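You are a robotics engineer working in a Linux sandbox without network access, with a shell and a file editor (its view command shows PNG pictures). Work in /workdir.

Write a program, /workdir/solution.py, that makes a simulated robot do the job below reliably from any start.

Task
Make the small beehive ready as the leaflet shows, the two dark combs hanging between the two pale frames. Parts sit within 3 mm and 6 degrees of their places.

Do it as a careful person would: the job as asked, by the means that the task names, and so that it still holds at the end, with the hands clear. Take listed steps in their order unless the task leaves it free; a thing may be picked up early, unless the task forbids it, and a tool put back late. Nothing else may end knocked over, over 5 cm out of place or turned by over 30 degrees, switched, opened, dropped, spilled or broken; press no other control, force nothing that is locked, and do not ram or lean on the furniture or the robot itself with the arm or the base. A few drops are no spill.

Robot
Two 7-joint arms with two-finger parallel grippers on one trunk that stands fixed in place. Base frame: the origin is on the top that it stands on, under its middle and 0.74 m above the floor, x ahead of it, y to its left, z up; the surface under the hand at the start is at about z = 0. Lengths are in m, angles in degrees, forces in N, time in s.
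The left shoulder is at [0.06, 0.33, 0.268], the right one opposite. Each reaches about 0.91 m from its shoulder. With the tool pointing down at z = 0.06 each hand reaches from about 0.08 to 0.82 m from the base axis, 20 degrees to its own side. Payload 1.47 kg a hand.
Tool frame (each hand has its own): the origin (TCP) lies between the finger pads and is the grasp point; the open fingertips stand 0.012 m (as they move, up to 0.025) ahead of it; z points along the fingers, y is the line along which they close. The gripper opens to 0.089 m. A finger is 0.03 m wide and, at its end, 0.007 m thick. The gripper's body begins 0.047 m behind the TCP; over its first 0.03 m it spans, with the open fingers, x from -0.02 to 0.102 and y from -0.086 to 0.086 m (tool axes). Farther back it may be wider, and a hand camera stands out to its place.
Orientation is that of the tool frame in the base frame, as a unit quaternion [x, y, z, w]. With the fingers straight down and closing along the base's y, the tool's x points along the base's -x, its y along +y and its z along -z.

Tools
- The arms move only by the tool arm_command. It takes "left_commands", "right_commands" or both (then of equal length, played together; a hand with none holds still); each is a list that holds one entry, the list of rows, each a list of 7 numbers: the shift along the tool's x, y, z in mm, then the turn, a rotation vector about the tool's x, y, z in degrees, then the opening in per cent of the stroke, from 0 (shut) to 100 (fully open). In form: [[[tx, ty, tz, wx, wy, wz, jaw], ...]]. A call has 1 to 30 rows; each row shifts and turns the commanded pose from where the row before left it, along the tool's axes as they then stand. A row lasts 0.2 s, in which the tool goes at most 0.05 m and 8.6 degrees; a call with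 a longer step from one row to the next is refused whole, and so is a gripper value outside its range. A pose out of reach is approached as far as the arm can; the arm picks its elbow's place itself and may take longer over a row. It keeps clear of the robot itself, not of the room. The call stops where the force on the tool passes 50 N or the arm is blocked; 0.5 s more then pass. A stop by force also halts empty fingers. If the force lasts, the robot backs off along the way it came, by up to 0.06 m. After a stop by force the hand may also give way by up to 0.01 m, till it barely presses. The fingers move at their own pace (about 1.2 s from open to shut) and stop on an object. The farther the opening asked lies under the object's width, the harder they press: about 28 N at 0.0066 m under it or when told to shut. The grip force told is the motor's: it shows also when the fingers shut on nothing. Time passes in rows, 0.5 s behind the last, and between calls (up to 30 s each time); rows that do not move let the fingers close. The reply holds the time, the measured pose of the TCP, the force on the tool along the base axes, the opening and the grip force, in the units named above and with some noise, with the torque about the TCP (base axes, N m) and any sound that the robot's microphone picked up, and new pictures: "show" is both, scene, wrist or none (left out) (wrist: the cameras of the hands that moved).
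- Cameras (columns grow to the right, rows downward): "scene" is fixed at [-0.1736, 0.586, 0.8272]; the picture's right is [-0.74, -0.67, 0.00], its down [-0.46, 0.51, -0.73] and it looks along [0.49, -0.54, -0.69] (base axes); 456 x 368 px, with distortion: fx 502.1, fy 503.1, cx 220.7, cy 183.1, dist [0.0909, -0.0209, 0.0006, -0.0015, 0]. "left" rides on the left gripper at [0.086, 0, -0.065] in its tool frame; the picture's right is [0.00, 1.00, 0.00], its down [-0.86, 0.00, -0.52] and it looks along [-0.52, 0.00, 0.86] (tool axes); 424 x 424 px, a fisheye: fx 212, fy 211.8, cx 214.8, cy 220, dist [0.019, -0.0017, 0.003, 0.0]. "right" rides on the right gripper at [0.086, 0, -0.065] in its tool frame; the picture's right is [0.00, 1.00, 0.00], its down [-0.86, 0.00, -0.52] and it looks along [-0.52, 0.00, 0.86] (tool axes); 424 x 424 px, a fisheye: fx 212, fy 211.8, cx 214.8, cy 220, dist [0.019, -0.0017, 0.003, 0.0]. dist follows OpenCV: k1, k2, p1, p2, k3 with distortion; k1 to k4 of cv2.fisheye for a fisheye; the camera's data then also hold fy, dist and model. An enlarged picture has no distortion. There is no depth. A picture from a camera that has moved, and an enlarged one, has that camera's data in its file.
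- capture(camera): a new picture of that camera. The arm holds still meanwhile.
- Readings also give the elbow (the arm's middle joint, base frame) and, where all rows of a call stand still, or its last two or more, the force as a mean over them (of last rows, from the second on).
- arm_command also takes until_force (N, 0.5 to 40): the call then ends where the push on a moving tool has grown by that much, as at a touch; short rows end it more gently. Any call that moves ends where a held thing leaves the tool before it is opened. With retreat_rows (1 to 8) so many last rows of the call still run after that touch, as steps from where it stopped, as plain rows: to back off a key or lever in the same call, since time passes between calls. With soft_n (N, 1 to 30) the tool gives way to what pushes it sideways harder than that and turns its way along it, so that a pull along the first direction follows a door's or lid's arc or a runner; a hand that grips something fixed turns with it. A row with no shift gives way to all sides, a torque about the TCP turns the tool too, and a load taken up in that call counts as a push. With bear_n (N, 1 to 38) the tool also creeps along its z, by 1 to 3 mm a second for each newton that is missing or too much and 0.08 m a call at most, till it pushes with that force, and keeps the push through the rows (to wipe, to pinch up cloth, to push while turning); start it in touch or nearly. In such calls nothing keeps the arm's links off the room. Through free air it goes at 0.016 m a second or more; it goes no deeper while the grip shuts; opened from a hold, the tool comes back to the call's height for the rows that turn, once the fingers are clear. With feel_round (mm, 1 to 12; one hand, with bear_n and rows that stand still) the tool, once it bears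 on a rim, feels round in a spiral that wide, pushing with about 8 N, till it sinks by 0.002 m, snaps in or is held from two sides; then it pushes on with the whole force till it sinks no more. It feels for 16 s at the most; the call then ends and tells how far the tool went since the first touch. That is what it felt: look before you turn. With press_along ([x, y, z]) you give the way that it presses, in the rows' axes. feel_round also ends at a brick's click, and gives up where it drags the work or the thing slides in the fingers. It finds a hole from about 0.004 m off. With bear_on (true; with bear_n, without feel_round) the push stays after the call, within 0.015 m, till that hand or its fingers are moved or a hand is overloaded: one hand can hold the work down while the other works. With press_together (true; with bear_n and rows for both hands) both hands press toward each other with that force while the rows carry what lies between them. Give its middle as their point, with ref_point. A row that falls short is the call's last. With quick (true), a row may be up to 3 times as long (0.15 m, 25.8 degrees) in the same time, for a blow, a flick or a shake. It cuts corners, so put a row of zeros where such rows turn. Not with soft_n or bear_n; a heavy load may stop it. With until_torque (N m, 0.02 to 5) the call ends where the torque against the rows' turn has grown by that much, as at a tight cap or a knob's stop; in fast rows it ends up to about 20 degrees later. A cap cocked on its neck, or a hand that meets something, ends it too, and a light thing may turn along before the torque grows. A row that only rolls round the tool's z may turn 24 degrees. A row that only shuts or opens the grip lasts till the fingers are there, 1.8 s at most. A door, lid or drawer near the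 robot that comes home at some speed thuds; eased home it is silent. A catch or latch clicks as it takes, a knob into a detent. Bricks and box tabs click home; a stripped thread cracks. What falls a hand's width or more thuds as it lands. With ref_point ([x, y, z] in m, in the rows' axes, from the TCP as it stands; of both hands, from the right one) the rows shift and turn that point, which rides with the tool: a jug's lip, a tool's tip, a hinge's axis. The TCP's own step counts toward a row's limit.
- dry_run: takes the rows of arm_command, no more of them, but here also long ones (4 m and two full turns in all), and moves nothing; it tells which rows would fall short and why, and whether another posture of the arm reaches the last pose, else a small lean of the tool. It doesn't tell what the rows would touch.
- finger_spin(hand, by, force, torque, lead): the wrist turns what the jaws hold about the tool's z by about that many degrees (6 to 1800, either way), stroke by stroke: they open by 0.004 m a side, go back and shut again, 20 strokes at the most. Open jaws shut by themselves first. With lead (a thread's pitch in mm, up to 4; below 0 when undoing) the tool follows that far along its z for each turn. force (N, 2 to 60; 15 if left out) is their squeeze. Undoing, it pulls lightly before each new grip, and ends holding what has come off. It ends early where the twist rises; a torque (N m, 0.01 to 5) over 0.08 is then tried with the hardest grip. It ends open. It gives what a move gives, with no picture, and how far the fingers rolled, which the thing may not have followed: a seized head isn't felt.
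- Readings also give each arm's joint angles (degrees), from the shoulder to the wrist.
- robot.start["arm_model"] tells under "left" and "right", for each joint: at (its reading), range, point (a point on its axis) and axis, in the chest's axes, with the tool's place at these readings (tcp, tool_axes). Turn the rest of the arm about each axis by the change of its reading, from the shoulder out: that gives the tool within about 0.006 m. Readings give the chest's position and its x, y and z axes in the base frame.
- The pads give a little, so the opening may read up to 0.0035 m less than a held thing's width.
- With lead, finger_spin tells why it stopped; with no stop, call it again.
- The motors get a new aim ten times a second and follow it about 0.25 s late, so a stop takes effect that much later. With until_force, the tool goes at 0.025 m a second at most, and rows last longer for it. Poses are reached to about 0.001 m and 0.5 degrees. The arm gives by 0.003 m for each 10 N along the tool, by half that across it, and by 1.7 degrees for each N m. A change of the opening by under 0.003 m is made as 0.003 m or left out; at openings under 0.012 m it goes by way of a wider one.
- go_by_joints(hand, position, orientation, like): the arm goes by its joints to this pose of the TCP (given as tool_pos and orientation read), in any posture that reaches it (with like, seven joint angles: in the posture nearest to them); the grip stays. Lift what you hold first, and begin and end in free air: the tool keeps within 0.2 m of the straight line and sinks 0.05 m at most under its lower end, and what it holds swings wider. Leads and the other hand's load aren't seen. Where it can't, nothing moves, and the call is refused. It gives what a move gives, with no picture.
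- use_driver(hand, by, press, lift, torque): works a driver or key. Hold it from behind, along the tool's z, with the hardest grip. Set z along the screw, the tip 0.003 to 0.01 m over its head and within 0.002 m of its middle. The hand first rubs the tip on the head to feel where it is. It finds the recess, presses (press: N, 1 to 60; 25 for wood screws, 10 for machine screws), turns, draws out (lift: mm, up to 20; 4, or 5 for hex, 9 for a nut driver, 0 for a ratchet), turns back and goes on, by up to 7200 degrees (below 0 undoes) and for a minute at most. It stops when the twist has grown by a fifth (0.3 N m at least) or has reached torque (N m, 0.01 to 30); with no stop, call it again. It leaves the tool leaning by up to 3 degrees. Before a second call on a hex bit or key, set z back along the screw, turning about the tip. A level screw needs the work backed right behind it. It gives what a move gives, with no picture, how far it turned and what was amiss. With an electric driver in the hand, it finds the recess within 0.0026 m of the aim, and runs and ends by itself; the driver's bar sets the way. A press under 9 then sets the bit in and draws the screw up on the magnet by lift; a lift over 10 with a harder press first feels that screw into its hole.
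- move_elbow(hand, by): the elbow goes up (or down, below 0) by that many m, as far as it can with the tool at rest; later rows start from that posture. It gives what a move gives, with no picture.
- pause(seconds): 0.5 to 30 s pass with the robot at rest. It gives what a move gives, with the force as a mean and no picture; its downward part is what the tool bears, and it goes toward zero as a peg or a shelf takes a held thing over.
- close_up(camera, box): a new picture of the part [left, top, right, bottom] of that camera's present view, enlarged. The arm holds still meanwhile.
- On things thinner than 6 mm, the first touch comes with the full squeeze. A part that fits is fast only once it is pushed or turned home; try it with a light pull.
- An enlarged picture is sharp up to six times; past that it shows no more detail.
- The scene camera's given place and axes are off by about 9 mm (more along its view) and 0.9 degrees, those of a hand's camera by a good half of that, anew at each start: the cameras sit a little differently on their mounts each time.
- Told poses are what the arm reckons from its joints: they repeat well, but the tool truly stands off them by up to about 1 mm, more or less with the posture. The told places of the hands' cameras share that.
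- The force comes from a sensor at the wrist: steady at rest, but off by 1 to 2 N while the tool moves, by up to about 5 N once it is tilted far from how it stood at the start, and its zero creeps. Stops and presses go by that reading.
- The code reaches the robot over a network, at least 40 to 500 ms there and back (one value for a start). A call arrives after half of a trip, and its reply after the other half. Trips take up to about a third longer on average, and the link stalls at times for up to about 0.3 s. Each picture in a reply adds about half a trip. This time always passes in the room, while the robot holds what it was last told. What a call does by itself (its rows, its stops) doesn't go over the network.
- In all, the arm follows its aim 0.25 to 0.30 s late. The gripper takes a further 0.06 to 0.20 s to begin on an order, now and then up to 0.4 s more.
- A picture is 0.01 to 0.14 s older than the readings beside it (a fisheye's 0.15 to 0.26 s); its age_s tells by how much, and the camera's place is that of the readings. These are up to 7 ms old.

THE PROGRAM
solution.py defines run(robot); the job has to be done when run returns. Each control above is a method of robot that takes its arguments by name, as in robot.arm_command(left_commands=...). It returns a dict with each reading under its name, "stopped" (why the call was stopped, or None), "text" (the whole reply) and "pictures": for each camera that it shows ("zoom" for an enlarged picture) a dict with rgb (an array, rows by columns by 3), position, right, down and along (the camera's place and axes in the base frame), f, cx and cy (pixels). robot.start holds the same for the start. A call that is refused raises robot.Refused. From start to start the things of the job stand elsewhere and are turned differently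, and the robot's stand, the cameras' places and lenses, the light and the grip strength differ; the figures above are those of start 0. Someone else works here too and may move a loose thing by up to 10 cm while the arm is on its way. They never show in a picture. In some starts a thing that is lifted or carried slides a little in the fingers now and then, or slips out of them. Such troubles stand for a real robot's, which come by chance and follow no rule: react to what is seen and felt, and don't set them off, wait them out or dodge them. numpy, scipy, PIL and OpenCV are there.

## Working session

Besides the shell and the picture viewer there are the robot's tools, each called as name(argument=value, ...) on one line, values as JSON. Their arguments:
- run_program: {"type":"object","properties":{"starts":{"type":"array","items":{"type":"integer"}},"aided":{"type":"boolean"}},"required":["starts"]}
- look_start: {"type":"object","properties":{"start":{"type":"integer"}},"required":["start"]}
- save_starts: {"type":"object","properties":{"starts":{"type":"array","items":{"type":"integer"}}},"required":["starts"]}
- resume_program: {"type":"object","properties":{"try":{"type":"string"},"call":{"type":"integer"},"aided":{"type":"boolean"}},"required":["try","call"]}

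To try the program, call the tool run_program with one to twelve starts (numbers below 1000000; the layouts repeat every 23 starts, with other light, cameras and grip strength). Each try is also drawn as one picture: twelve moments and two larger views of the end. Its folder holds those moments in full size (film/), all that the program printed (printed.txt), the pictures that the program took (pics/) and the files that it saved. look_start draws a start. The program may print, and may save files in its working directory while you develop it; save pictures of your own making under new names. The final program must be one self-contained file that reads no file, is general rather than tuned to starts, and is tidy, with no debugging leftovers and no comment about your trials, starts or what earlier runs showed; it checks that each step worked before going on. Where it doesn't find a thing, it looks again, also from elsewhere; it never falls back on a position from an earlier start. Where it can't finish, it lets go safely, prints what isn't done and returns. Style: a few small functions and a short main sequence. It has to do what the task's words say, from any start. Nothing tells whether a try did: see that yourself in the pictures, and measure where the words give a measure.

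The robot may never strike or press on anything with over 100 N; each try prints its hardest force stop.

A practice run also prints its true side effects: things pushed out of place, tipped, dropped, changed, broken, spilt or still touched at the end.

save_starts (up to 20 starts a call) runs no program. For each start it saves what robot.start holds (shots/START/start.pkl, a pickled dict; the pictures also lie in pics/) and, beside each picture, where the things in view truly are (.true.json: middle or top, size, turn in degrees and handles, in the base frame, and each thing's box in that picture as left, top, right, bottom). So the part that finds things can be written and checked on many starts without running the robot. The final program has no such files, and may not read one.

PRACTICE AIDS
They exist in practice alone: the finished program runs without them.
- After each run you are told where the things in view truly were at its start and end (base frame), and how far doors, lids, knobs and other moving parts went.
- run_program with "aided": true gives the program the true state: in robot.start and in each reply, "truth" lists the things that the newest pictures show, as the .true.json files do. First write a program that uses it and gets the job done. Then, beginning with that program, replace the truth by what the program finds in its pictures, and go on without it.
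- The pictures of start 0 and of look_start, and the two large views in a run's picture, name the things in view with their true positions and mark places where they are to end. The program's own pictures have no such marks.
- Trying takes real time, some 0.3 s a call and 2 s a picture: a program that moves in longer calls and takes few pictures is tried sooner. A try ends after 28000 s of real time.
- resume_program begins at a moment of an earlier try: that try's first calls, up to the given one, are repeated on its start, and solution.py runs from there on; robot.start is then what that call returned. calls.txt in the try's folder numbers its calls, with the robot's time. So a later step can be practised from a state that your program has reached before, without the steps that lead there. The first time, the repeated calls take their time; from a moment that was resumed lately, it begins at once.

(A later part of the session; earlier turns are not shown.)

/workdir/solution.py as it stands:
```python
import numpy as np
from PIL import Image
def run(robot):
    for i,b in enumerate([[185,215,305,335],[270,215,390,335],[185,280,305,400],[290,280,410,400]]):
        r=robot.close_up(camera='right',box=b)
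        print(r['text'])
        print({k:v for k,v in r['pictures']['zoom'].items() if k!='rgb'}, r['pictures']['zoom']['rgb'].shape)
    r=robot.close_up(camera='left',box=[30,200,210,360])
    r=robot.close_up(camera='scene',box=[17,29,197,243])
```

View /workdir/pics/a.png

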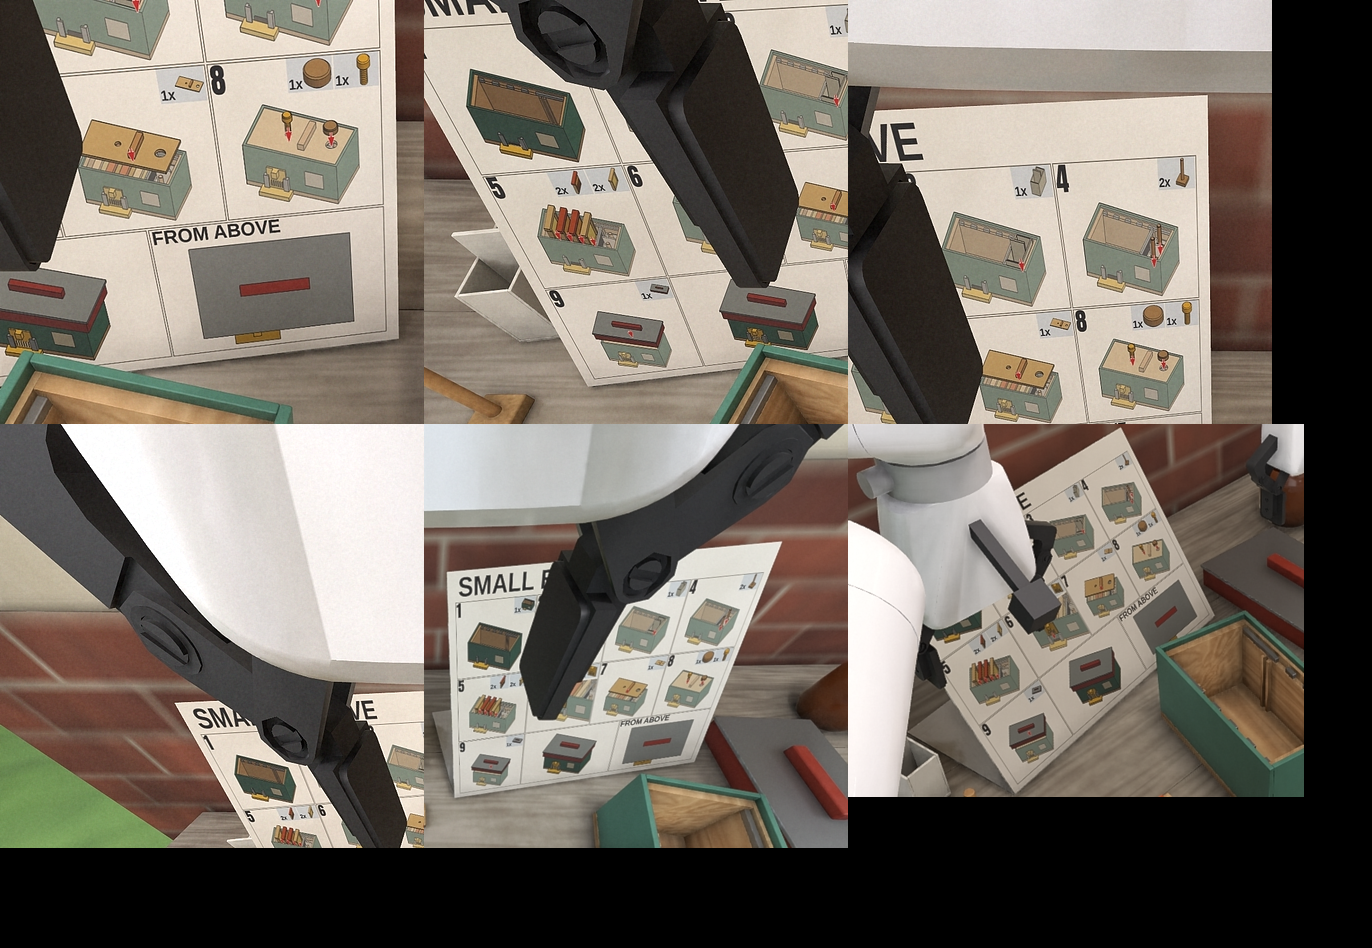

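```bash
cd /workdir; mkdir -p dev; cat > dev/layouts.py <<'E'
import json,pickle,numpy as np
def things(s):
    th={}
    for c in ['scene','left','right']:
        for t in json.load(open(f'/workdir/shots/{s}/pics/000_{c}.true.json'))['things']:
            th[(t['name'],tuple(t['centre']))]=t
    return [th[k] for k in sorted(th)]
if __name__=='__main__':
    import cv2
    W=np.full((4*400,6*400,3),255,np.uint8)
    for s in range(24):
        im=np.full((400,400,3),255,np.uint8)
        P=lambda p:(int(200-p[1]*200),int(260-p[0]*200))
        st=pickle.load(open(f'/workdir/shots/{s}/start.pkl','rb'))
        for t in things(s):
            a=np.radians(t['yaw']);R=np.array([[np.cos(a),-np.sin(a)],[np.sin(a),np.cos(a)]])
            pts=[P(np.array(t['centre'][:2])+R@(np.array(q)*t['size'][:2])/2) for q in [(1,1),(1,-1),(-1,-1),(-1,1)]]
            col={'hive box':(0,140,0),'comb frame':(0,0,200),'hive roof':(80,80,80),'crown board':(0,150,200),'entrance slide':(0,200,255),'feeder trough':(200,0,0),'cork float':(0,80,140),'queen cage':(255,0,255),'feed bung':(200,200,0)}.get(t['name'],(150,150,150))
            cv2.polylines(im,[np.array(pts)],True,col,1,cv2.LINE_AA)
            if t['name']=='hive box':
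                cv2.line(im,P(t['centre']),P(np.array(t['centre'][:2])+R@[.12,0]),(0,0,255))
                cv2.line(im,P(t['centre']),P(np.array(t['centre'][:2])+R@[0,-.1]),(0,200,255),2)
        for y in(.33,-.33): cv2.circle(im,P((.06,y)),8,(0,0,0))
        for h in('left','right'): cv2.drawMarker(im,P(st[h+'_tool_pos']),(0,0,0))
        cv2.putText(im,str(s),(10,30),0,1,(0,0,0))
        W[s//6*400:s//6*400+400,s%6*400:s%6*400+400]=im
    W=np.vstack([W[i*400:i*400+300] for i in range(4)])
    cv2.imwrite('/workdir/pics/layouts.png',W)
    for s in range(26):
        n=[t['name'] for t in things(s)]
        print(s,len(n),set(n)-set(t['name'] for t in things(0)),set(t['name'] for t in things(0))-set(n), [ (t['name'],t['centre'],t['size'],t['yaw'],t['tilt']) for t in things(s) if t['name'] in('queen cage','cage holder')])
E
python3 dev/layouts.py; python3 -c "
from PIL import Image
W=Image.new('RGB',(456*4,368*3))
for s in range(12):
    W.paste(Image.open(f'shots/{s}/pics/000_scene.png'),(s%4*456,s//4*368))
W.save('pics/a.png')
W=Image.new('RGB',(456*4,368*3))
for s in range(12):
    W.paste(Image.open(f'shots/{s+12}/pics/000_scene.png'),(s%4*456,s//4*368))
W.save('pics/b.png')
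"
```

```text
0 16 set() set() [('queen cage', [0.177, -0.502, 0.027], [0.024, 0.024, 0.054], -133.0, 0)]
1 16 set() set() [('queen cage', [0.164, -0.283, 0.027], [0.024, 0.024, 0.054], -125.0, 0)]
2 16 {'cage holder'} {'frame holder'} [('cage holder', [0.232, -0.695, 0.025], [0.036, 0.104, 0.05], -90.0, 0), ('queen cage', [0.291, -0.841, 0.027], [0.024, 0.024, 0.054], -139.0, 0)]
3 16 set() set() [('queen cage', [0.201, -0.591, 0.027], [0.024, 0.024, 0.054], -139.0, 0)]
4 15 set() {'frame holder'} [('queen cage', [0.435, -0.328, 0.027], [0.024, 0.024, 0.054], -106.0, 0)]
5 16 set() set() [('queen cage', [0.32, -0.682, 0.035], [0.024, 0.024, 0.054], 169.0, 0)]
6 15 set() {'feed bung'} [('queen cage', [0.266, -0.419, 0.027], [0.024, 0.024, 0.054], -60.0, 0)]
7 16 {'honey crock'} {'frame holder'} [('queen cage', [0.054, 0.079, 0.027], [0.024, 0.024, 0.054], -138.0, 0)]
8 16 set() set() [('queen cage', [0.108, -0.446, 0.027], [0.024, 0.024, 0.054], 50.0, 0)]
9 16 {'cage holder'} {'frame holder'} [('cage holder', [0.282, -0.645, 0.025], [0.036, 0.104, 0.05], -90.0, 0), ('queen cage', [0.124, -0.615, 0.027], [0.024, 0.024, 0.054], -68.0, 0)]
10 16 set() set() [('queen cage', [0.242, -0.67, 0.027], [0.024, 0.024, 0.054], -75.0, 0)]
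11 16 set() set() [('queen cage', [0.359, -0.406, 0.027], [0.024, 0.024, 0.054], 88.0, 0)]
12 16 set() set() [('queen cage', [0.116, -0.216, 0.027], [0.024, 0.024, 0.054], 128.0, 0)]
13 16 set() set() [('queen cage', [0.154, -0.081, 0.027], [0.024, 0.024, 0.054], -46.0, 0)]
14 15 set() {'leaflet'} [('queen cage', [0.479, -0.398, 0.027], [0.024, 0.024, 0.054], 30.0, 0)]
15 16 set() set() [('queen cage', [0.244, -0.65, 0.027], [0.024, 0.024, 0.054], 4.0, 0)]
16 16 set() set() [('queen cage', [0.177, -0.527, 0.027], [0.024, 0.024, 0.054], 155.0, 0)]
17 16 {'cage holder'} {'frame holder'} [('cage holder', [0.232, -0.695, 0.025], [0.036, 0.104, 0.05], -90.0, 0), ('queen cage', [0.155, -0.616, 0.027], [0.024, 0.024, 0.054], -17.0, 0)]
18 16 set() set() [('queen cage', [0.168, -0.376, 0.027], [0.024, 0.024, 0.054], -99.0, 0)]
19 16 set() set() [('queen cage', [0.379, -0.594, 0.027], [0.024, 0.024, 0.054], -91.0, 0)]
20 16 set() set() [('queen cage', [0.384, -0.701, 0.027], [0.024, 0.024, 0.054], 141.0, 0)]
21 15 set() {'frame holder'} [('queen cage', [0.391, -0.307, 0.027], [0.024, 0.024, 0.054], 13.0, 0)]
22 15 set() {'leaflet'} [('queen cage', [0.374, -0.17, 0.027], [0.024, 0.024, 0.054], 141.0, 0)]
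23 16 set() set() [('queen cage', [0.177, -0.502, 0.027], [0.024, 0.024, 0.054], -133.0, 0)]
24 16 set() set() [('queen cage', [0.164, -0.283, 0.027], [0.024, 0.024, 0.054], -125.0, 0)]
25 16 {'cage holder'} {'frame holder'} [('cage holder', [0.232, -0.695, 0.025], [0.036, 0.104, 0.05], -90.0, 0), ('queen cage', [0.291, -0.841, 0.027], [0.024, 0.024, 0.054], -139.0, 0)]
```

View /workdir/pics/layouts.png

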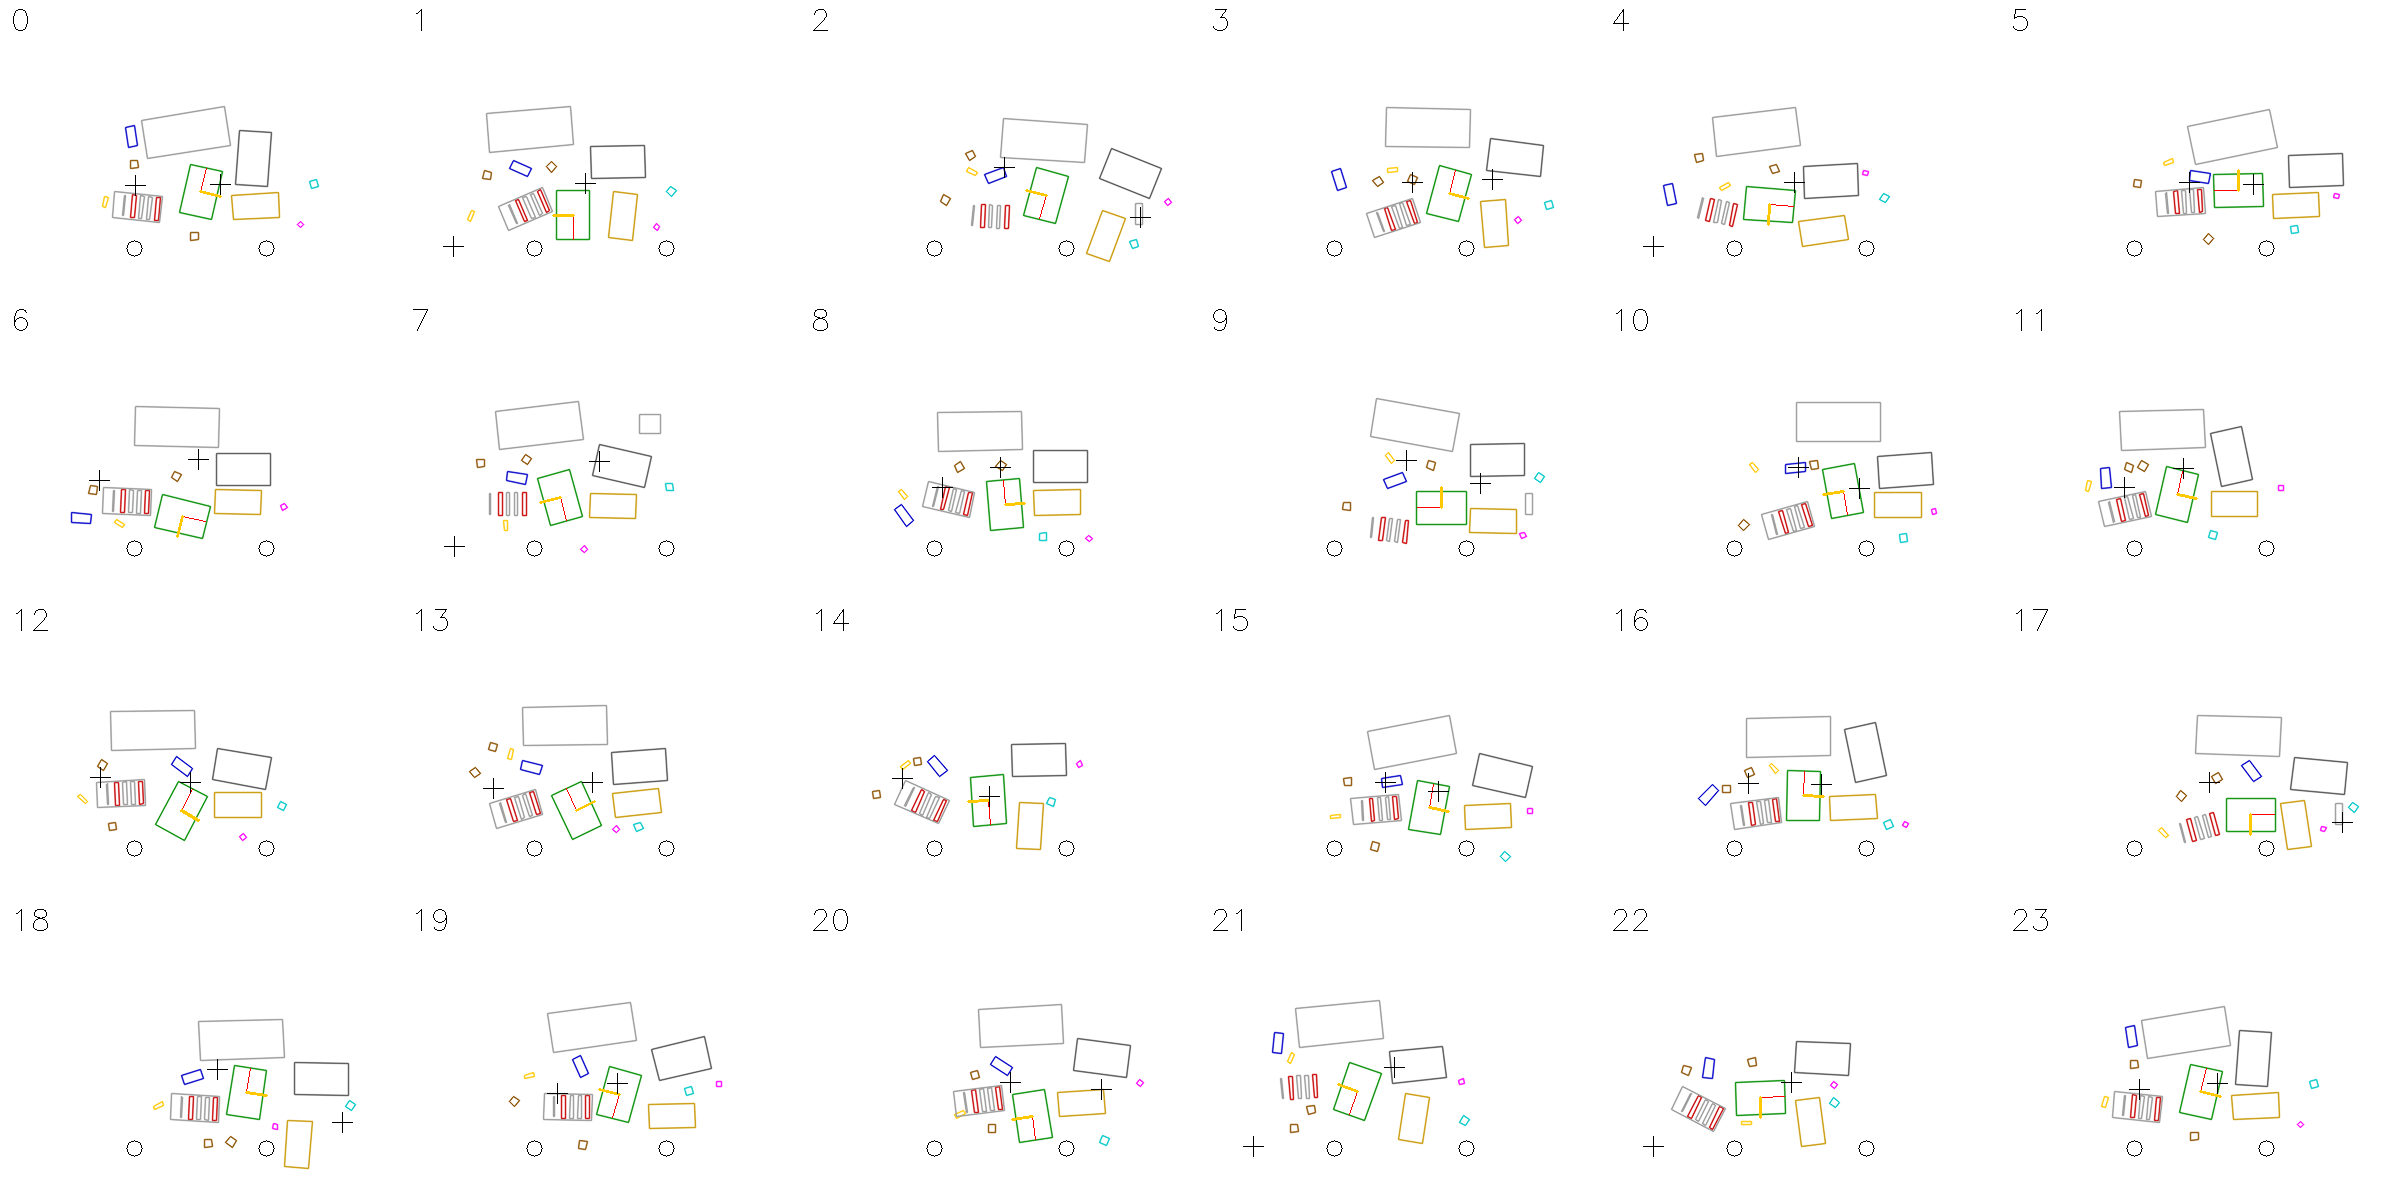

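View /workdir/pics/a.png

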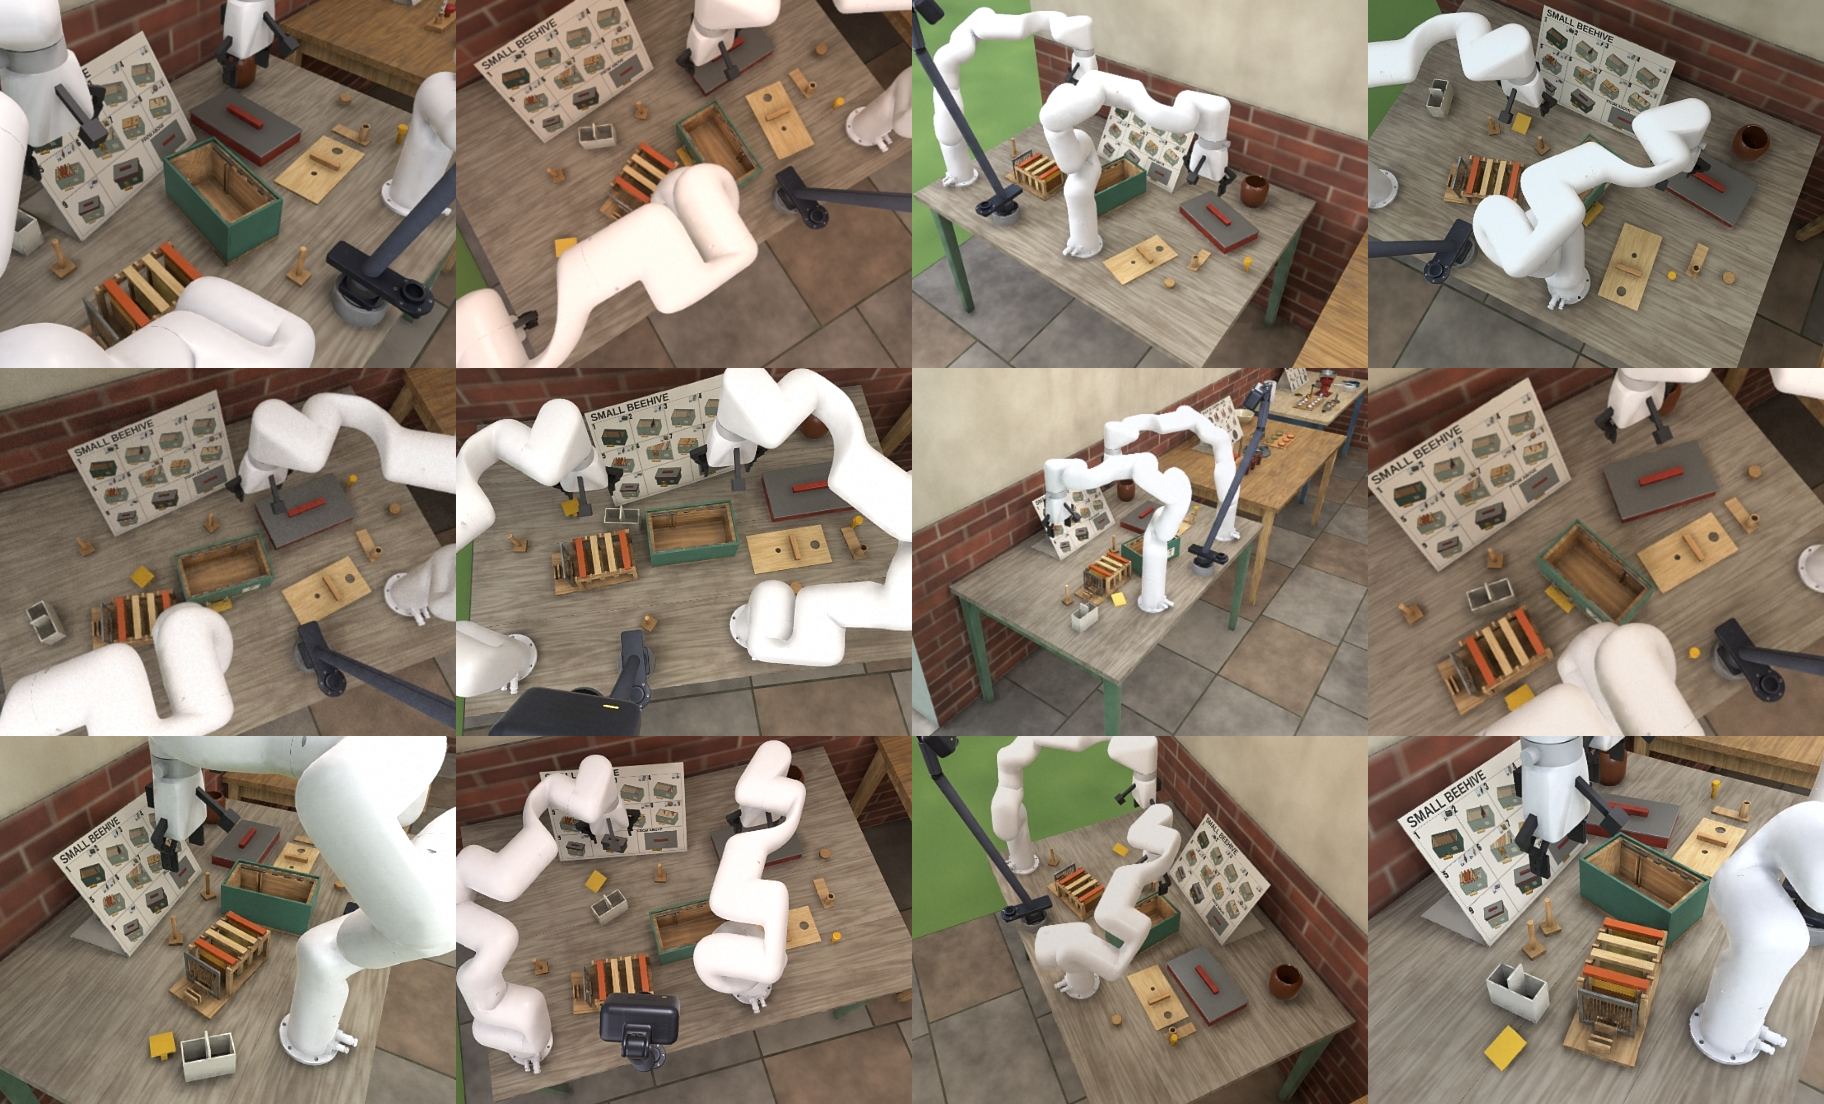

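```bash
cd /workdir; cat > dev/lib0.py <<'E'
import numpy as np, pickle
from scipy.spatial.transform import Rotation as Rot
class Rig:
    def __init__(s,robot):
        s.r=robot; s.last=dict(robot.start); s.jaw={'left':100,'right':100}
    def upd(s,r):
        s.last.update(r); return r
    def pose(s,h):
        return np.array(s.last[h+'_tool_pos']),Rot.from_quat(s.last[h+'_orientation'])
    def rows(s,h,p,R,jaw=None,step=.045,turn=8):
        p0,R0=s.pose(h)
        if jaw is not None: s.jaw[h]=jaw
        w=(R0.inv()*R).as_rotvec()
        n=int(max(1,np.ceil(np.linalg.norm(p-p0)/step),np.ceil(np.degrees(np.linalg.norm(w))/turn)))
        out=[]
        for i in range(n):
            Ri=R0*Rot.from_rotvec(w*i/n)
            out.append([*(Ri.inv().apply((p-p0)/n)*1000),*np.degrees(w/n),s.jaw[h]])
        return [[float(v) for v in r] for r in out]
    def move(s,h,p,R=None,jaw=None,step=.045,**kw):
        p=np.array(p,float)
        if R is None: R=s.pose(h)[1]
        rows=s.rows(h,p,R,jaw,step)
        for i in range(0,len(rows),30):
            r=s.upd(s.r.arm_command(**{h+'_commands':[rows[i:i+30]]},**kw))
            if r['stopped']: print('STOP',r['stopped']); break
        return r
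    def zoom(s,h,pt,half):
        c=s.cam(h); u,v=project(c,np.array([pt]))[0]
        return s.r.close_up(camera=h,box=[int(max(0,u-half)),int(max(0,v-half)),int(min(424,u+half)),int(min(424,v+half))])
    def cam(s,h):
        p,R=s.pose(h); c=dict(s.r.start['pictures'][h])
        c.update(position=p+R.apply([.086,0,-.065]),right=R.apply([0,1,0]),down=R.apply([-.856,0,-.517]),along=R.apply([-.517,0,.856]))
        return c
def project(c,P):
    q=(P-c['position'])@np.array([c['right'],c['down'],c['along']]).T
    if c.get('model')=='fisheye':
        r=np.hypot(q[:,0],q[:,1])+1e-12;t=np.arctan2(r,q[:,2]);k=c['dist']
        d=t*(1+k[0]*t**2+k[1]*t**4+k[2]*t**6+k[3]*t**8)/r
        return np.c_[c['cx']+c['f']*q[:,0]*d,c['cy']+c['fy']*q[:,1]*d]
    return np.c_[c['cx']+c['f']*q[:,0]/q[:,2],c['cy']+c['f']*q[:,1]/q[:,2]]
def down(yaw=0,pitch=0):
    return Rot.from_euler('z',yaw,degrees=True)*Rot.from_euler('y',180-pitch,degrees=True)
E
cat dev/lib0.py > solution.py; cat >> solution.py <<'E'
def run(robot):
    g=Rig(robot)
    r=g.move('right',[.40,-.0,.36],down(9,35)); print(r['text'])
    r=g.move('right',[.47,.04,.33],down(9,45),show='wrist'); print(r['text'])
    a=np.radians(-81); ex=np.array([np.cos(a),np.sin(a),0]); ey=np.array([-np.sin(a),np.cos(a),0])
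    for row,(dy,z) in enumerate([(.035,.195),(-.01,.12),(-.055,.045)]):
        for dx in (-.15,-.05,.05,.15):
            g.zoom('right',np.array([.637,.069,z])+ex*dx+ey*dy,38)
E
```

```text
(no output)
```

run_program(starts=[0])

```text
start 0: the program ran to its end; ended at 5 s after 14 calls; force stops 0; side effects: none; picture: runs/005_start0/film.png
truly, at the start (base frame, m): hive box middle [0.341, -0.004, 0.06], turned -13.0 degrees; foundation frame middle [0.259, 0.253, 0.062], turned -96.0 degrees; comb frame middle [0.268, 0.332, 0.062], turned -96.0 degrees; comb frame middle [0.255, 0.213, 0.062], turned -96.0 degrees; foundation frame middle [0.263, 0.293, 0.062], turned -96.0 degrees; queen excluder middle [0.273, 0.38, 0.061], turned -96.0 degrees; entrance slide middle [0.29, 0.474, 0.005], turned -15.0 degrees; feeder trough middle [0.617, 0.343, 0.049], turned 99.0 degrees; cork float middle [0.119, 0.028, 0.045], turned -89.0 degrees; cork float middle [0.479, 0.329, 0.045], turned -179.0 degrees; crown board middle [0.269, -0.279, 0.012], turned -87.0 degrees; queen cage middle [0.177, -0.502, 0.027], turned -133.0 degrees; feed bung middle [0.381, -0.572, 0.01], turned 16.0 degrees; hive roof middle [0.508, -0.269, 0.029], turned 176.0 degrees; frame holder middle [0.265, 0.313, 0.051], turned -96.0 degrees; leaflet middle [0.637, 0.069, 0.133], turned -81.0 degrees
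truly, at the end (base frame, m): hive box middle [0.341, -0.004, 0.06], turned -13.0 degrees; foundation frame middle [0.259, 0.253, 0.062], turned -96.0 degrees; comb frame middle [0.268, 0.332, 0.062], turned -96.0 degrees; comb frame middle [0.255, 0.213, 0.062], turned -96.0 degrees; foundation frame middle [0.263, 0.293, 0.062], turned -96.0 degrees; queen excluder middle [0.273, 0.38, 0.061], turned -96.0 degrees; entrance slide middle [0.29, 0.474, 0.005], turned -15.0 degrees; feeder trough middle [0.617, 0.343, 0.049], turned 99.0 degrees; cork float middle [0.119, 0.028, 0.045], turned -89.0 degrees; cork float middle [0.479, 0.329, 0.045], turned -179.0 degrees; crown board middle [0.269, -0.279, 0.012], turned -87.0 degrees; queen cage middle [0.177, -0.502, 0.027], turned -133.0 degrees; feed bung middle [0.381, -0.572, 0.01], turned 16.0 degrees; hive roof middle [0.508, -0.269, 0.029], turned 176.0 degrees; leaflet middle [0.637, 0.069, 0.133], turned -81.0 degrees; frame holder middle [0.265, 0.313, 0.051], turned -96.0 degrees
clock: 1.6
left_tool_pos: [0.3708, 0.3233, 0.3609]
left_orientation: [0.0, 1.0, 0.0, 0.0]
left_contact_force: [-0.1, 0.0, 0.1]
left_moment: [-0.01, -0.01, 0.0]
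left_finger_gap: 0.0889
left_grasp_force: 0.0
left_joint angles: [79.2, -56.8, -42.2, 121.0, -35.4, 104.4, -137.3]
left_elbow: [0.0532, 0.556, 0.461]
right_tool_pos: [0.3998, 0.0005, 0.3607]
right_orientation: [-0.075, 0.951, 0.024, 0.301]
right_contact_force: [-0.1, 0.1, -0.3]
right_moment: [-0.01, -0.02, -0.01]
right_finger_gap: 0.0889
right_grasp_force: 0.0
right_joint angles: [47.4, -20.5, 5.0, 126.7, -28.4, 50.5, -122.8]
right_elbow: [0.02, -0.366, 0.561]
right joints allow a turn about the tool's z of: [350.0, -60.0]
chest position: [-0.0, -0.0, 0.2682]
chest axes: [[1.0, 0.0, 0.0], [0.0, 1.0, 0.0], [0.0, 0.0, 1.0]]
clock: 3.3
left_tool_pos: [0.3708, 0.3232, 0.3609]
left_orientation: [0.0, 1.0, 0.0, 0.0]
left_contact_force: [0.0, 0.2, -0.1]
left_moment: [-0.03, 0.0, -0.01]
left_finger_gap: 0.0889
left_grasp_force: 0.1
left_joint angles: [79.2, -56.8, -42.2, 121.0, -35.4, 104.4, -137.3]
left_elbow: [0.0532, 0.556, 0.461]
right_tool_pos: [0.4696, 0.0394, 0.3301]
right_orientation: [-0.074, 0.921, 0.031, 0.381]
right_contact_force: [-0.3, 0.0, -0.4]
right_moment: [0.0, -0.06, 0.0]
right_finger_gap: 0.0889
right_grasp_force: 0.0
right_joint angles: [41.3, -8.0, 7.2, 123.5, -46.7, 36.7, -108.8]
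right_elbow: [0.0638, -0.3182, 0.565]
right joints allow a turn about the tool's z of: [290.0, -60.0]
chest position: [-0.0, -0.0, 0.2682]
chest axes: [[1.0, 0.0, 0.0], [0.0, 1.0, 0.0], [0.0, 0.0, 1.0]]
```

```bash
cd /workdir; cat > dev/mont.py <<'E'
import sys,glob
from PIL import Image,ImageDraw
def mont(fs,out,cols=4,rot=0,sz=424):
    rows=(len(fs)+cols-1)//cols
    W=Image.new('RGB',(sz*min(cols,len(fs)),sz*rows))
    for i,f in enumerate(fs):
        m=Image.open(f).convert('RGB').rotate(rot); k=sz/max(m.size); m=m.resize((int(m.width*k),int(m.height*k)),Image.LANCZOS)
        ImageDraw.Draw(m).text((3,3),f.split('/')[-1],fill=(255,0,255))
        W.paste(m,(i%cols*sz,i//cols*sz))
    W.save(out)
if __name__=='__main__':
    import argparse
    a=argparse.ArgumentParser();a.add_argument('f',nargs='+');a.add_argument('-o',default='/workdir/pics/a.png');a.add_argument('-c',type=int,default=4);a.add_argument('-r',type=int,default=0);a.add_argument('-s',type=int,default=424)
    a=a.parse_args(); mont(a.f,a.o,a.c,a.r,a.s)
E
python3 dev/mont.py runs/005_start0/pics/*zoom.png -r 180
```

```text
(no output)
```

View /workdir/pics/a.png

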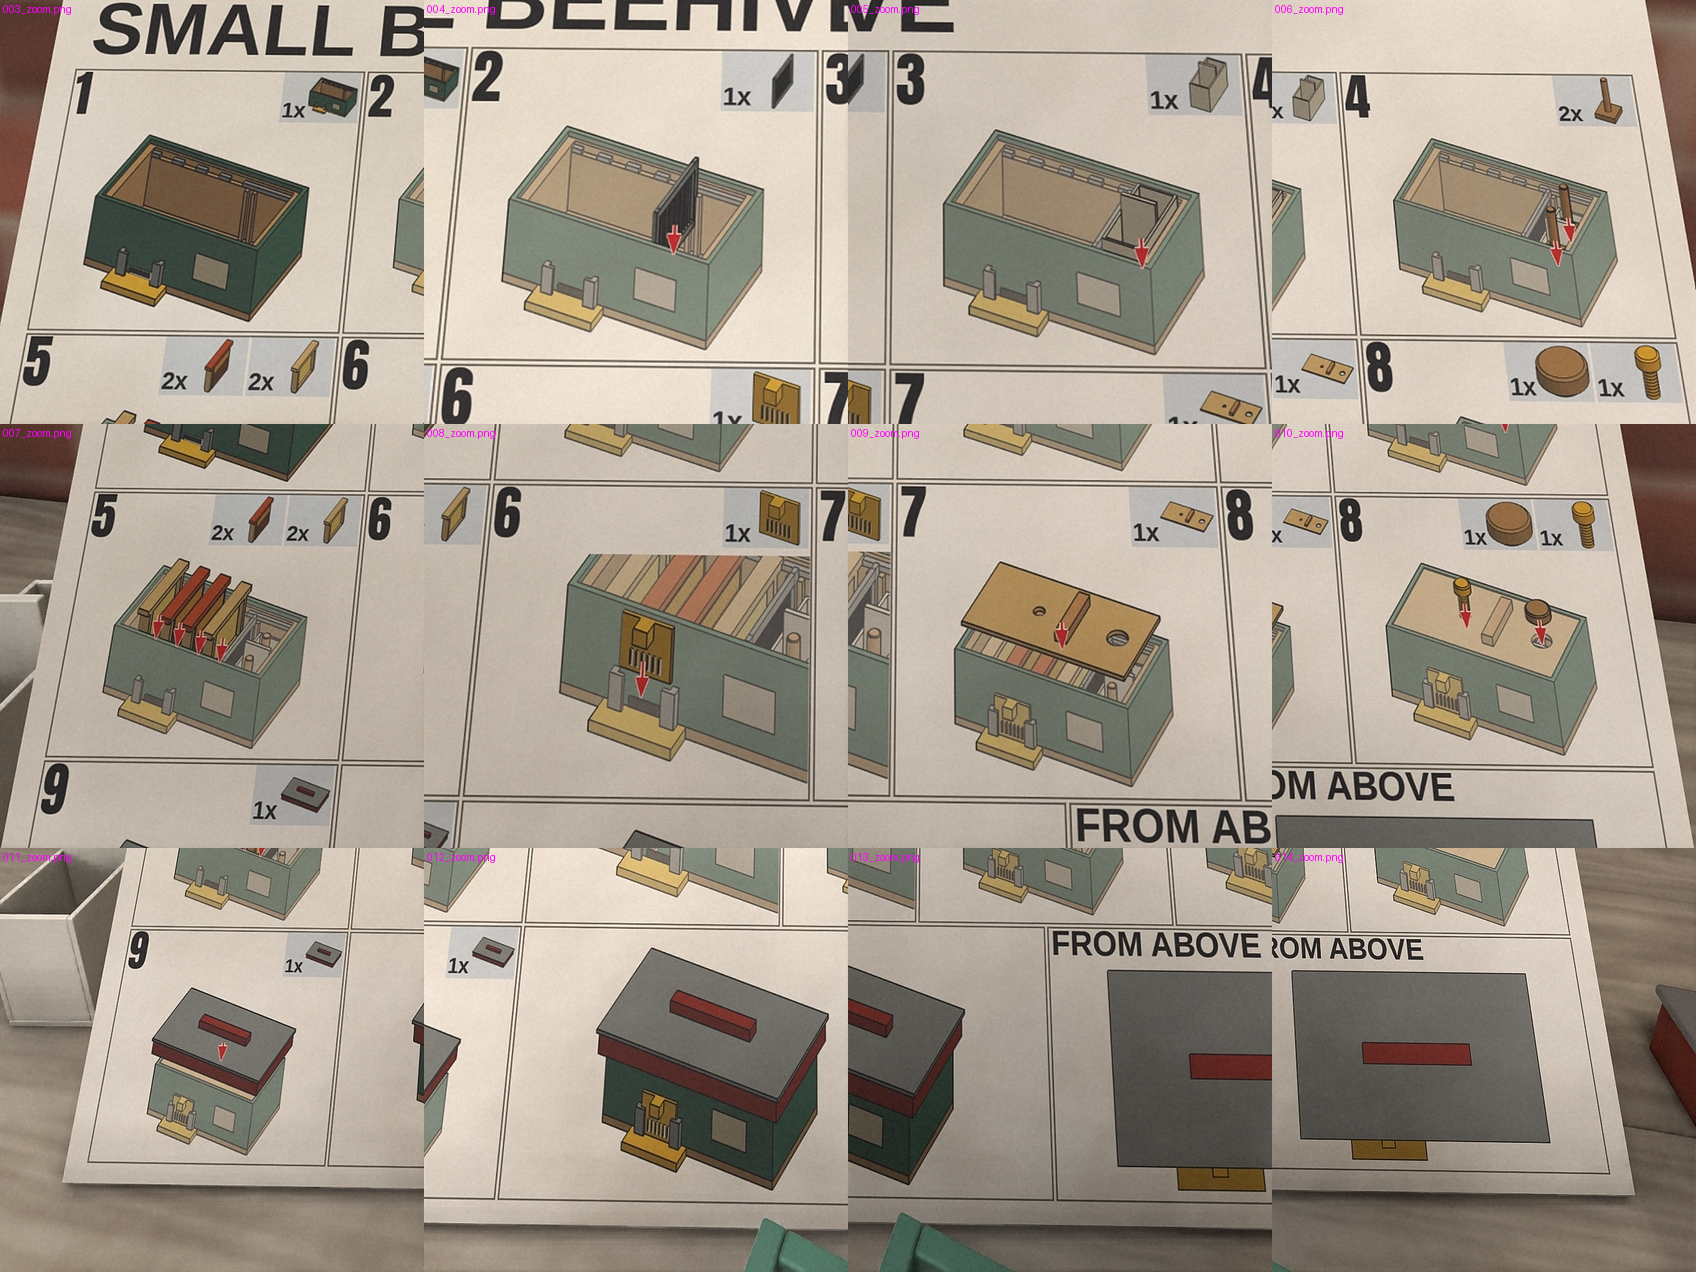

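```bash
cd /workdir; python3 -c "
import cv2,scipy,numpy,PIL;print(cv2.__version__,scipy.__version__,numpy.__version__,PIL.__version__,hasattr(cv2,'SIFT_create'))"; which gcc cc g++; python3 -c "import matplotlib" ; cat >> dev/lib0.py <<'E'
LOG=[]
def snap(g,h,tag,pt=None,half=100):
    r=g.zoom(h,np.array(pt),half) if pt is not None else g.r.capture(camera=h)
    c=dict(r['pictures']['zoom' if pt is not None else h]); c['tag']=tag; c['hand']=h
    c['tool']=(g.last[h+'_tool_pos'],g.last[h+'_orientation']); c['q']=g.last[h+'_joint angles']; c['gap']=g.last[h+'_finger_gap']
    LOG.append(c); return c
def view(g,h,pt,dist,yaw,pitch=0,off=15,**kw):
    "camera sees pt at 'off' degrees above the picture's middle"
    R=down(yaw,pitch); a=np.radians(31.1-off)
    d=R.apply([-np.sin(a),0,np.cos(a)])
    p=np.array(pt)-d*dist-R.apply([.086,0,-.065])
    r=g.move(h,p,R,**kw)
    e=np.linalg.norm(g.pose(h)[0]-p)
    print(h,p.round(3),yaw,pitch,'err',round(e,4),g.last[h+'_joint angles'])
    return r
def save(): pickle.dump(LOG,open('log.pkl','wb'))
E
cat dev/lib0.py > solution.py; cat >> solution.py <<'E'
def run(robot):
    g=Rig(robot)
    h='right'
    H=[.341,-.004,.08]
    for yaw,pitch in[(0,0),(45,10),(90,-10),(77,20),(77,-25),(130,0),(167,0),(80,0),(-13,-10)]:
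        view(g,h,H,.30,yaw,pitch); snap(g,h,'hive'); snap(g,h,'hive',H,100)
    E=[.28,-.068,.04]
    for yaw,pitch,d in[(77,0,.24),(77,25,.24),(30,20,.26),(120,20,.26)]:
        view(g,h,E,d,yaw,pitch,off=25); snap(g,h,'entr',E,50)
    g.move(h,[.3,-.2,.3],down(30))
    C=[.269,-.279,.01]
    for yaw,pitch in[(0,0),(60,10),(-40,10)]:
        view(g,h,C,.27,yaw,pitch); snap(g,h,'crown'); snap(g,h,'crown',C,110)
    C=[.508,-.269,.03]
    for yaw,pitch in[(0,0),(60,15),(-40,15)]:
        view(g,h,C,.30,yaw,pitch); snap(g,h,'roof',C,110)
    C=[.381,-.572,.01]
    for yaw,pitch in[(0,-10),(-50,25),(-90,25)]:
        view(g,h,C,.2,yaw,pitch); snap(g,h,'bung',C,36)
    C=[.177,-.502,.027]
    for yaw,pitch in[(-90,-10),(-130,25),(-170,25)]:
        view(g,h,C,.2,yaw,pitch); snap(g,h,'cage',C,40);snap(g,h,'cage')
    save()
E
```

```text
4.12.0 1.16.1 2.3.5 12.3.0 True
which: no gcc in (/usr/local/sbin:/usr/local/bin:/usr/sbin:/usr/bin:/sbin:/bin)
which: no cc in (/usr/local/sbin:/usr/local/bin:/usr/sbin:/usr/bin:/sbin:/bin)
which: no g++ in (/usr/local/sbin:/usr/local/bin:/usr/sbin:/usr/bin:/sbin:/bin)
Traceback (most recent call last):
  File "<string>", line 1, in <module>
    import matplotlib
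ModuleNotFoundError: No module named 'matplotlib'
```

run_program(starts=[0])

```text
start 0: the program ran to its end; ended at 59 s after 66 calls; force stops 0; side effects: none; picture: runs/006_start0/film.png
truly, at the start (base frame, m): hive box middle [0.341, -0.004, 0.06], turned -13.0 degrees; foundation frame middle [0.259, 0.253, 0.062], turned -96.0 degrees; comb frame middle [0.268, 0.332, 0.062], turned -96.0 degrees; comb frame middle [0.255, 0.213, 0.062], turned -96.0 degrees; foundation frame middle [0.263, 0.293, 0.062], turned -96.0 degrees; queen excluder middle [0.273, 0.38, 0.061], turned -96.0 degrees; entrance slide middle [0.29, 0.474, 0.005], turned -15.0 degrees; feeder trough middle [0.617, 0.343, 0.049], turned 99.0 degrees; cork float middle [0.119, 0.028, 0.045], turned -89.0 degrees; cork float middle [0.479, 0.329, 0.045], turned -179.0 degrees; crown board middle [0.269, -0.279, 0.012], turned -87.0 degrees; queen cage middle [0.177, -0.502, 0.027], turned -133.0 degrees; feed bung middle [0.381, -0.572, 0.01], turned 16.0 degrees; hive roof middle [0.508, -0.269, 0.029], turned 176.0 degrees; frame holder middle [0.265, 0.313, 0.051], turned -96.0 degrees; leaflet middle [0.637, 0.069, 0.133], turned -81.0 degrees
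truly, at the end (base frame, m): hive box middle [0.341, -0.004, 0.06], turned -13.0 degrees; foundation frame middle [0.259, 0.253, 0.062], turned -96.0 degrees; comb frame middle [0.268, 0.332, 0.062], turned -96.0 degrees; comb frame middle [0.255, 0.213, 0.062], turned -96.0 degrees; foundation frame middle [0.263, 0.293, 0.062], turned -96.0 degrees; queen excluder middle [0.273, 0.38, 0.061], turned -96.0 degrees; entrance slide middle [0.29, 0.474, 0.005], turned -15.0 degrees; feeder trough middle [0.617, 0.343, 0.049], turned 99.0 degrees; cork float middle [0.119, 0.028, 0.045], turned -89.0 degrees; cork float middle [0.479, 0.329, 0.045], turned -179.0 degrees; crown board middle [0.269, -0.279, 0.012], turned -87.0 degrees; queen cage middle [0.177, -0.502, 0.027], turned -133.0 degrees; feed bung middle [0.381, -0.572, 0.01], turned 16.0 degrees; hive roof middle [0.508, -0.269, 0.029], turned 176.0 degrees; cage holder middle [0.282, -0.445, 0.025], turned -90.0 degrees; frame holder middle [0.265, 0.313, 0.051], turned -96.0 degrees
right [ 0.344 -0.004  0.303] 0 0 err 0.0007 [52.1, -9.1, -2.8, 114.4, -0.5, 74.7, -130.3]
right [ 0.316 -0.029  0.3  ] 45 10 err 0.0009 [57.3, -24.6, -6.1, 131.4, -4.2, 63.2, -172.3]
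right [0.341 0.038 0.299] 90 -10 err 0.0012 [170.4, -59.1, -70.9, 94.5, -55.7, 113.7, -175.2]
right [ 0.324 -0.076  0.291] 77 20 err 0.0006 [129.8, -87.0, -48.9, 137.0, -61.7, 95.3, -163.0]
right [0.363 0.09  0.281] 77 -25 err 0.0396 [175.6, -40.7, -93.7, 88.0, -39.5, 103.7, -175.5]
right [ 0.339 -0.002  0.303] 130 0 err 0.0364 [175.2, -74.4, -61.1, 95.3, -67.5, 124.9, -175.4]
right [ 0.338 -0.003  0.303] 167 0 err 0.0373 [175.2, -74.3, -61.2, 95.4, -67.3, 125.0, -175.3]
right [ 0.341 -0.001  0.303] 80 0 err 0.0006 [163.7, -79.1, -54.2, 107.5, -65.8, 119.1, -158.9]
right [ 0.381 -0.013  0.299] -13 -10 err 0.0012 [155.1, -70.0, -63.9, 100.2, -53.9, 108.8, -78.7]
right [ 0.294 -0.009  0.214] 77 0 err 0.0016 [158.4, -87.7, -60.2, 125.6, -69.3, 112.1, -148.3]
right [ 0.276 -0.086  0.223] 77 25 err 0.001 [125.4, -107.2, -52.6, 155.7, -72.8, 97.7, -157.7]
right [ 0.27  -0.074  0.242] 30 20 err 0.0011 [130.4, -78.4, -47.4, 149.9, -66.2, 94.6, -103.8]
right [ 0.286 -0.078  0.242] 120 20 err 0.0041 [148.2, -115.8, -43.8, 141.8, -71.3, 118.3, -175.5]
right [ 0.28  -0.279  0.204] 0 0 err 0.0005 [99.7, -100.4, -46.0, 153.4, -53.3, 118.3, -101.9]
right [ 0.258 -0.299  0.203] 60 10 err 0.0007 [85.8, -113.5, -41.1, 161.3, -51.0, 117.0, -170.7]
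right [ 0.252 -0.264  0.203] -40 10 err 0.0005 [73.1, -76.1, -31.0, 163.8, -39.5, 92.6, -75.3]
right [ 0.511 -0.269  0.253] 0 0 err 0.0012 [109.6, -57.2, -71.6, 112.3, -53.0, 92.4, -132.0]
right [ 0.48  -0.317  0.246] 60 15 err 0.0061 [126.0, -115.7, -37.1, 123.6, -86.8, 133.2, -175.3]
right [ 0.466 -0.234  0.246] -40 15 err 0.0003 [123.5, -82.5, -56.8, 126.1, -78.0, 117.7, -69.3]
right [ 0.433 -0.572  0.13 ] 0 -10 err 0.0027 [85.8, -98.6, -67.6, 114.4, -84.8, 123.3, -159.3]
right [ 0.364 -0.552  0.138] -50 25 err 0.0019 [47.3, -96.5, -70.8, 157.6, -98.8, 95.6, -108.7]
right [ 0.381 -0.546  0.138] -90 25 err 0.0007 [68.3, -83.7, -70.3, 145.8, -91.7, 109.6, -58.4]
right [ 0.177 -0.554  0.147] -90 -10 err 0.0017 [20.4, -98.2, -63.2, 150.2, -59.7, 111.1, -94.1]
right [ 0.194 -0.482  0.155] -130 25 err 0.0004 [29.1, -69.4, -43.4, 165.5, -53.4, 102.0, -31.0]
right [ 0.203 -0.497  0.155] -170 25 err 0.0007 [28.9, -52.6, -54.0, 153.0, -44.5, 96.1, -3.9]
```

```bash
cd /workdir; ls runs; ls runs/006*/ ; ls
```

```text
002_start1
004_start0
005_start0
006_start0
calls.txt
film
film.png
log.pkl
pics
printed.txt
solution.py
dev
pics
runs
shots
solution.py
start0
```

```bash
cd /workdir; cat > dev/dump.py <<'E'
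import sys,pickle,os,numpy as np
from PIL import Image
sys.path.insert(0,'/workdir/dev')
from mont import mont
run=sys.argv[1]; L=pickle.load(open(f'{run}/log.pkl','rb')); os.makedirs(f'{run}/l',exist_ok=True)
for i,c in enumerate(L): Image.fromarray(c['rgb']).save(f'{run}/l/{i:03d}_{c["tag"]}{"" if c.get("model") else "_z"}.png')
print(len(L))
E
python3 dev/dump.py runs/006_start0; python3 dev/mont.py runs/006_start0/l/*hive_z.png runs/006_start0/l/*entr_z.png -c 4 -s 480;  python3 dev/mont.py runs/006_start0/l/*{crown,roof,bung,cage}_z.png -c 4 -s 480 -o pics/b.png
```

```text
40
```

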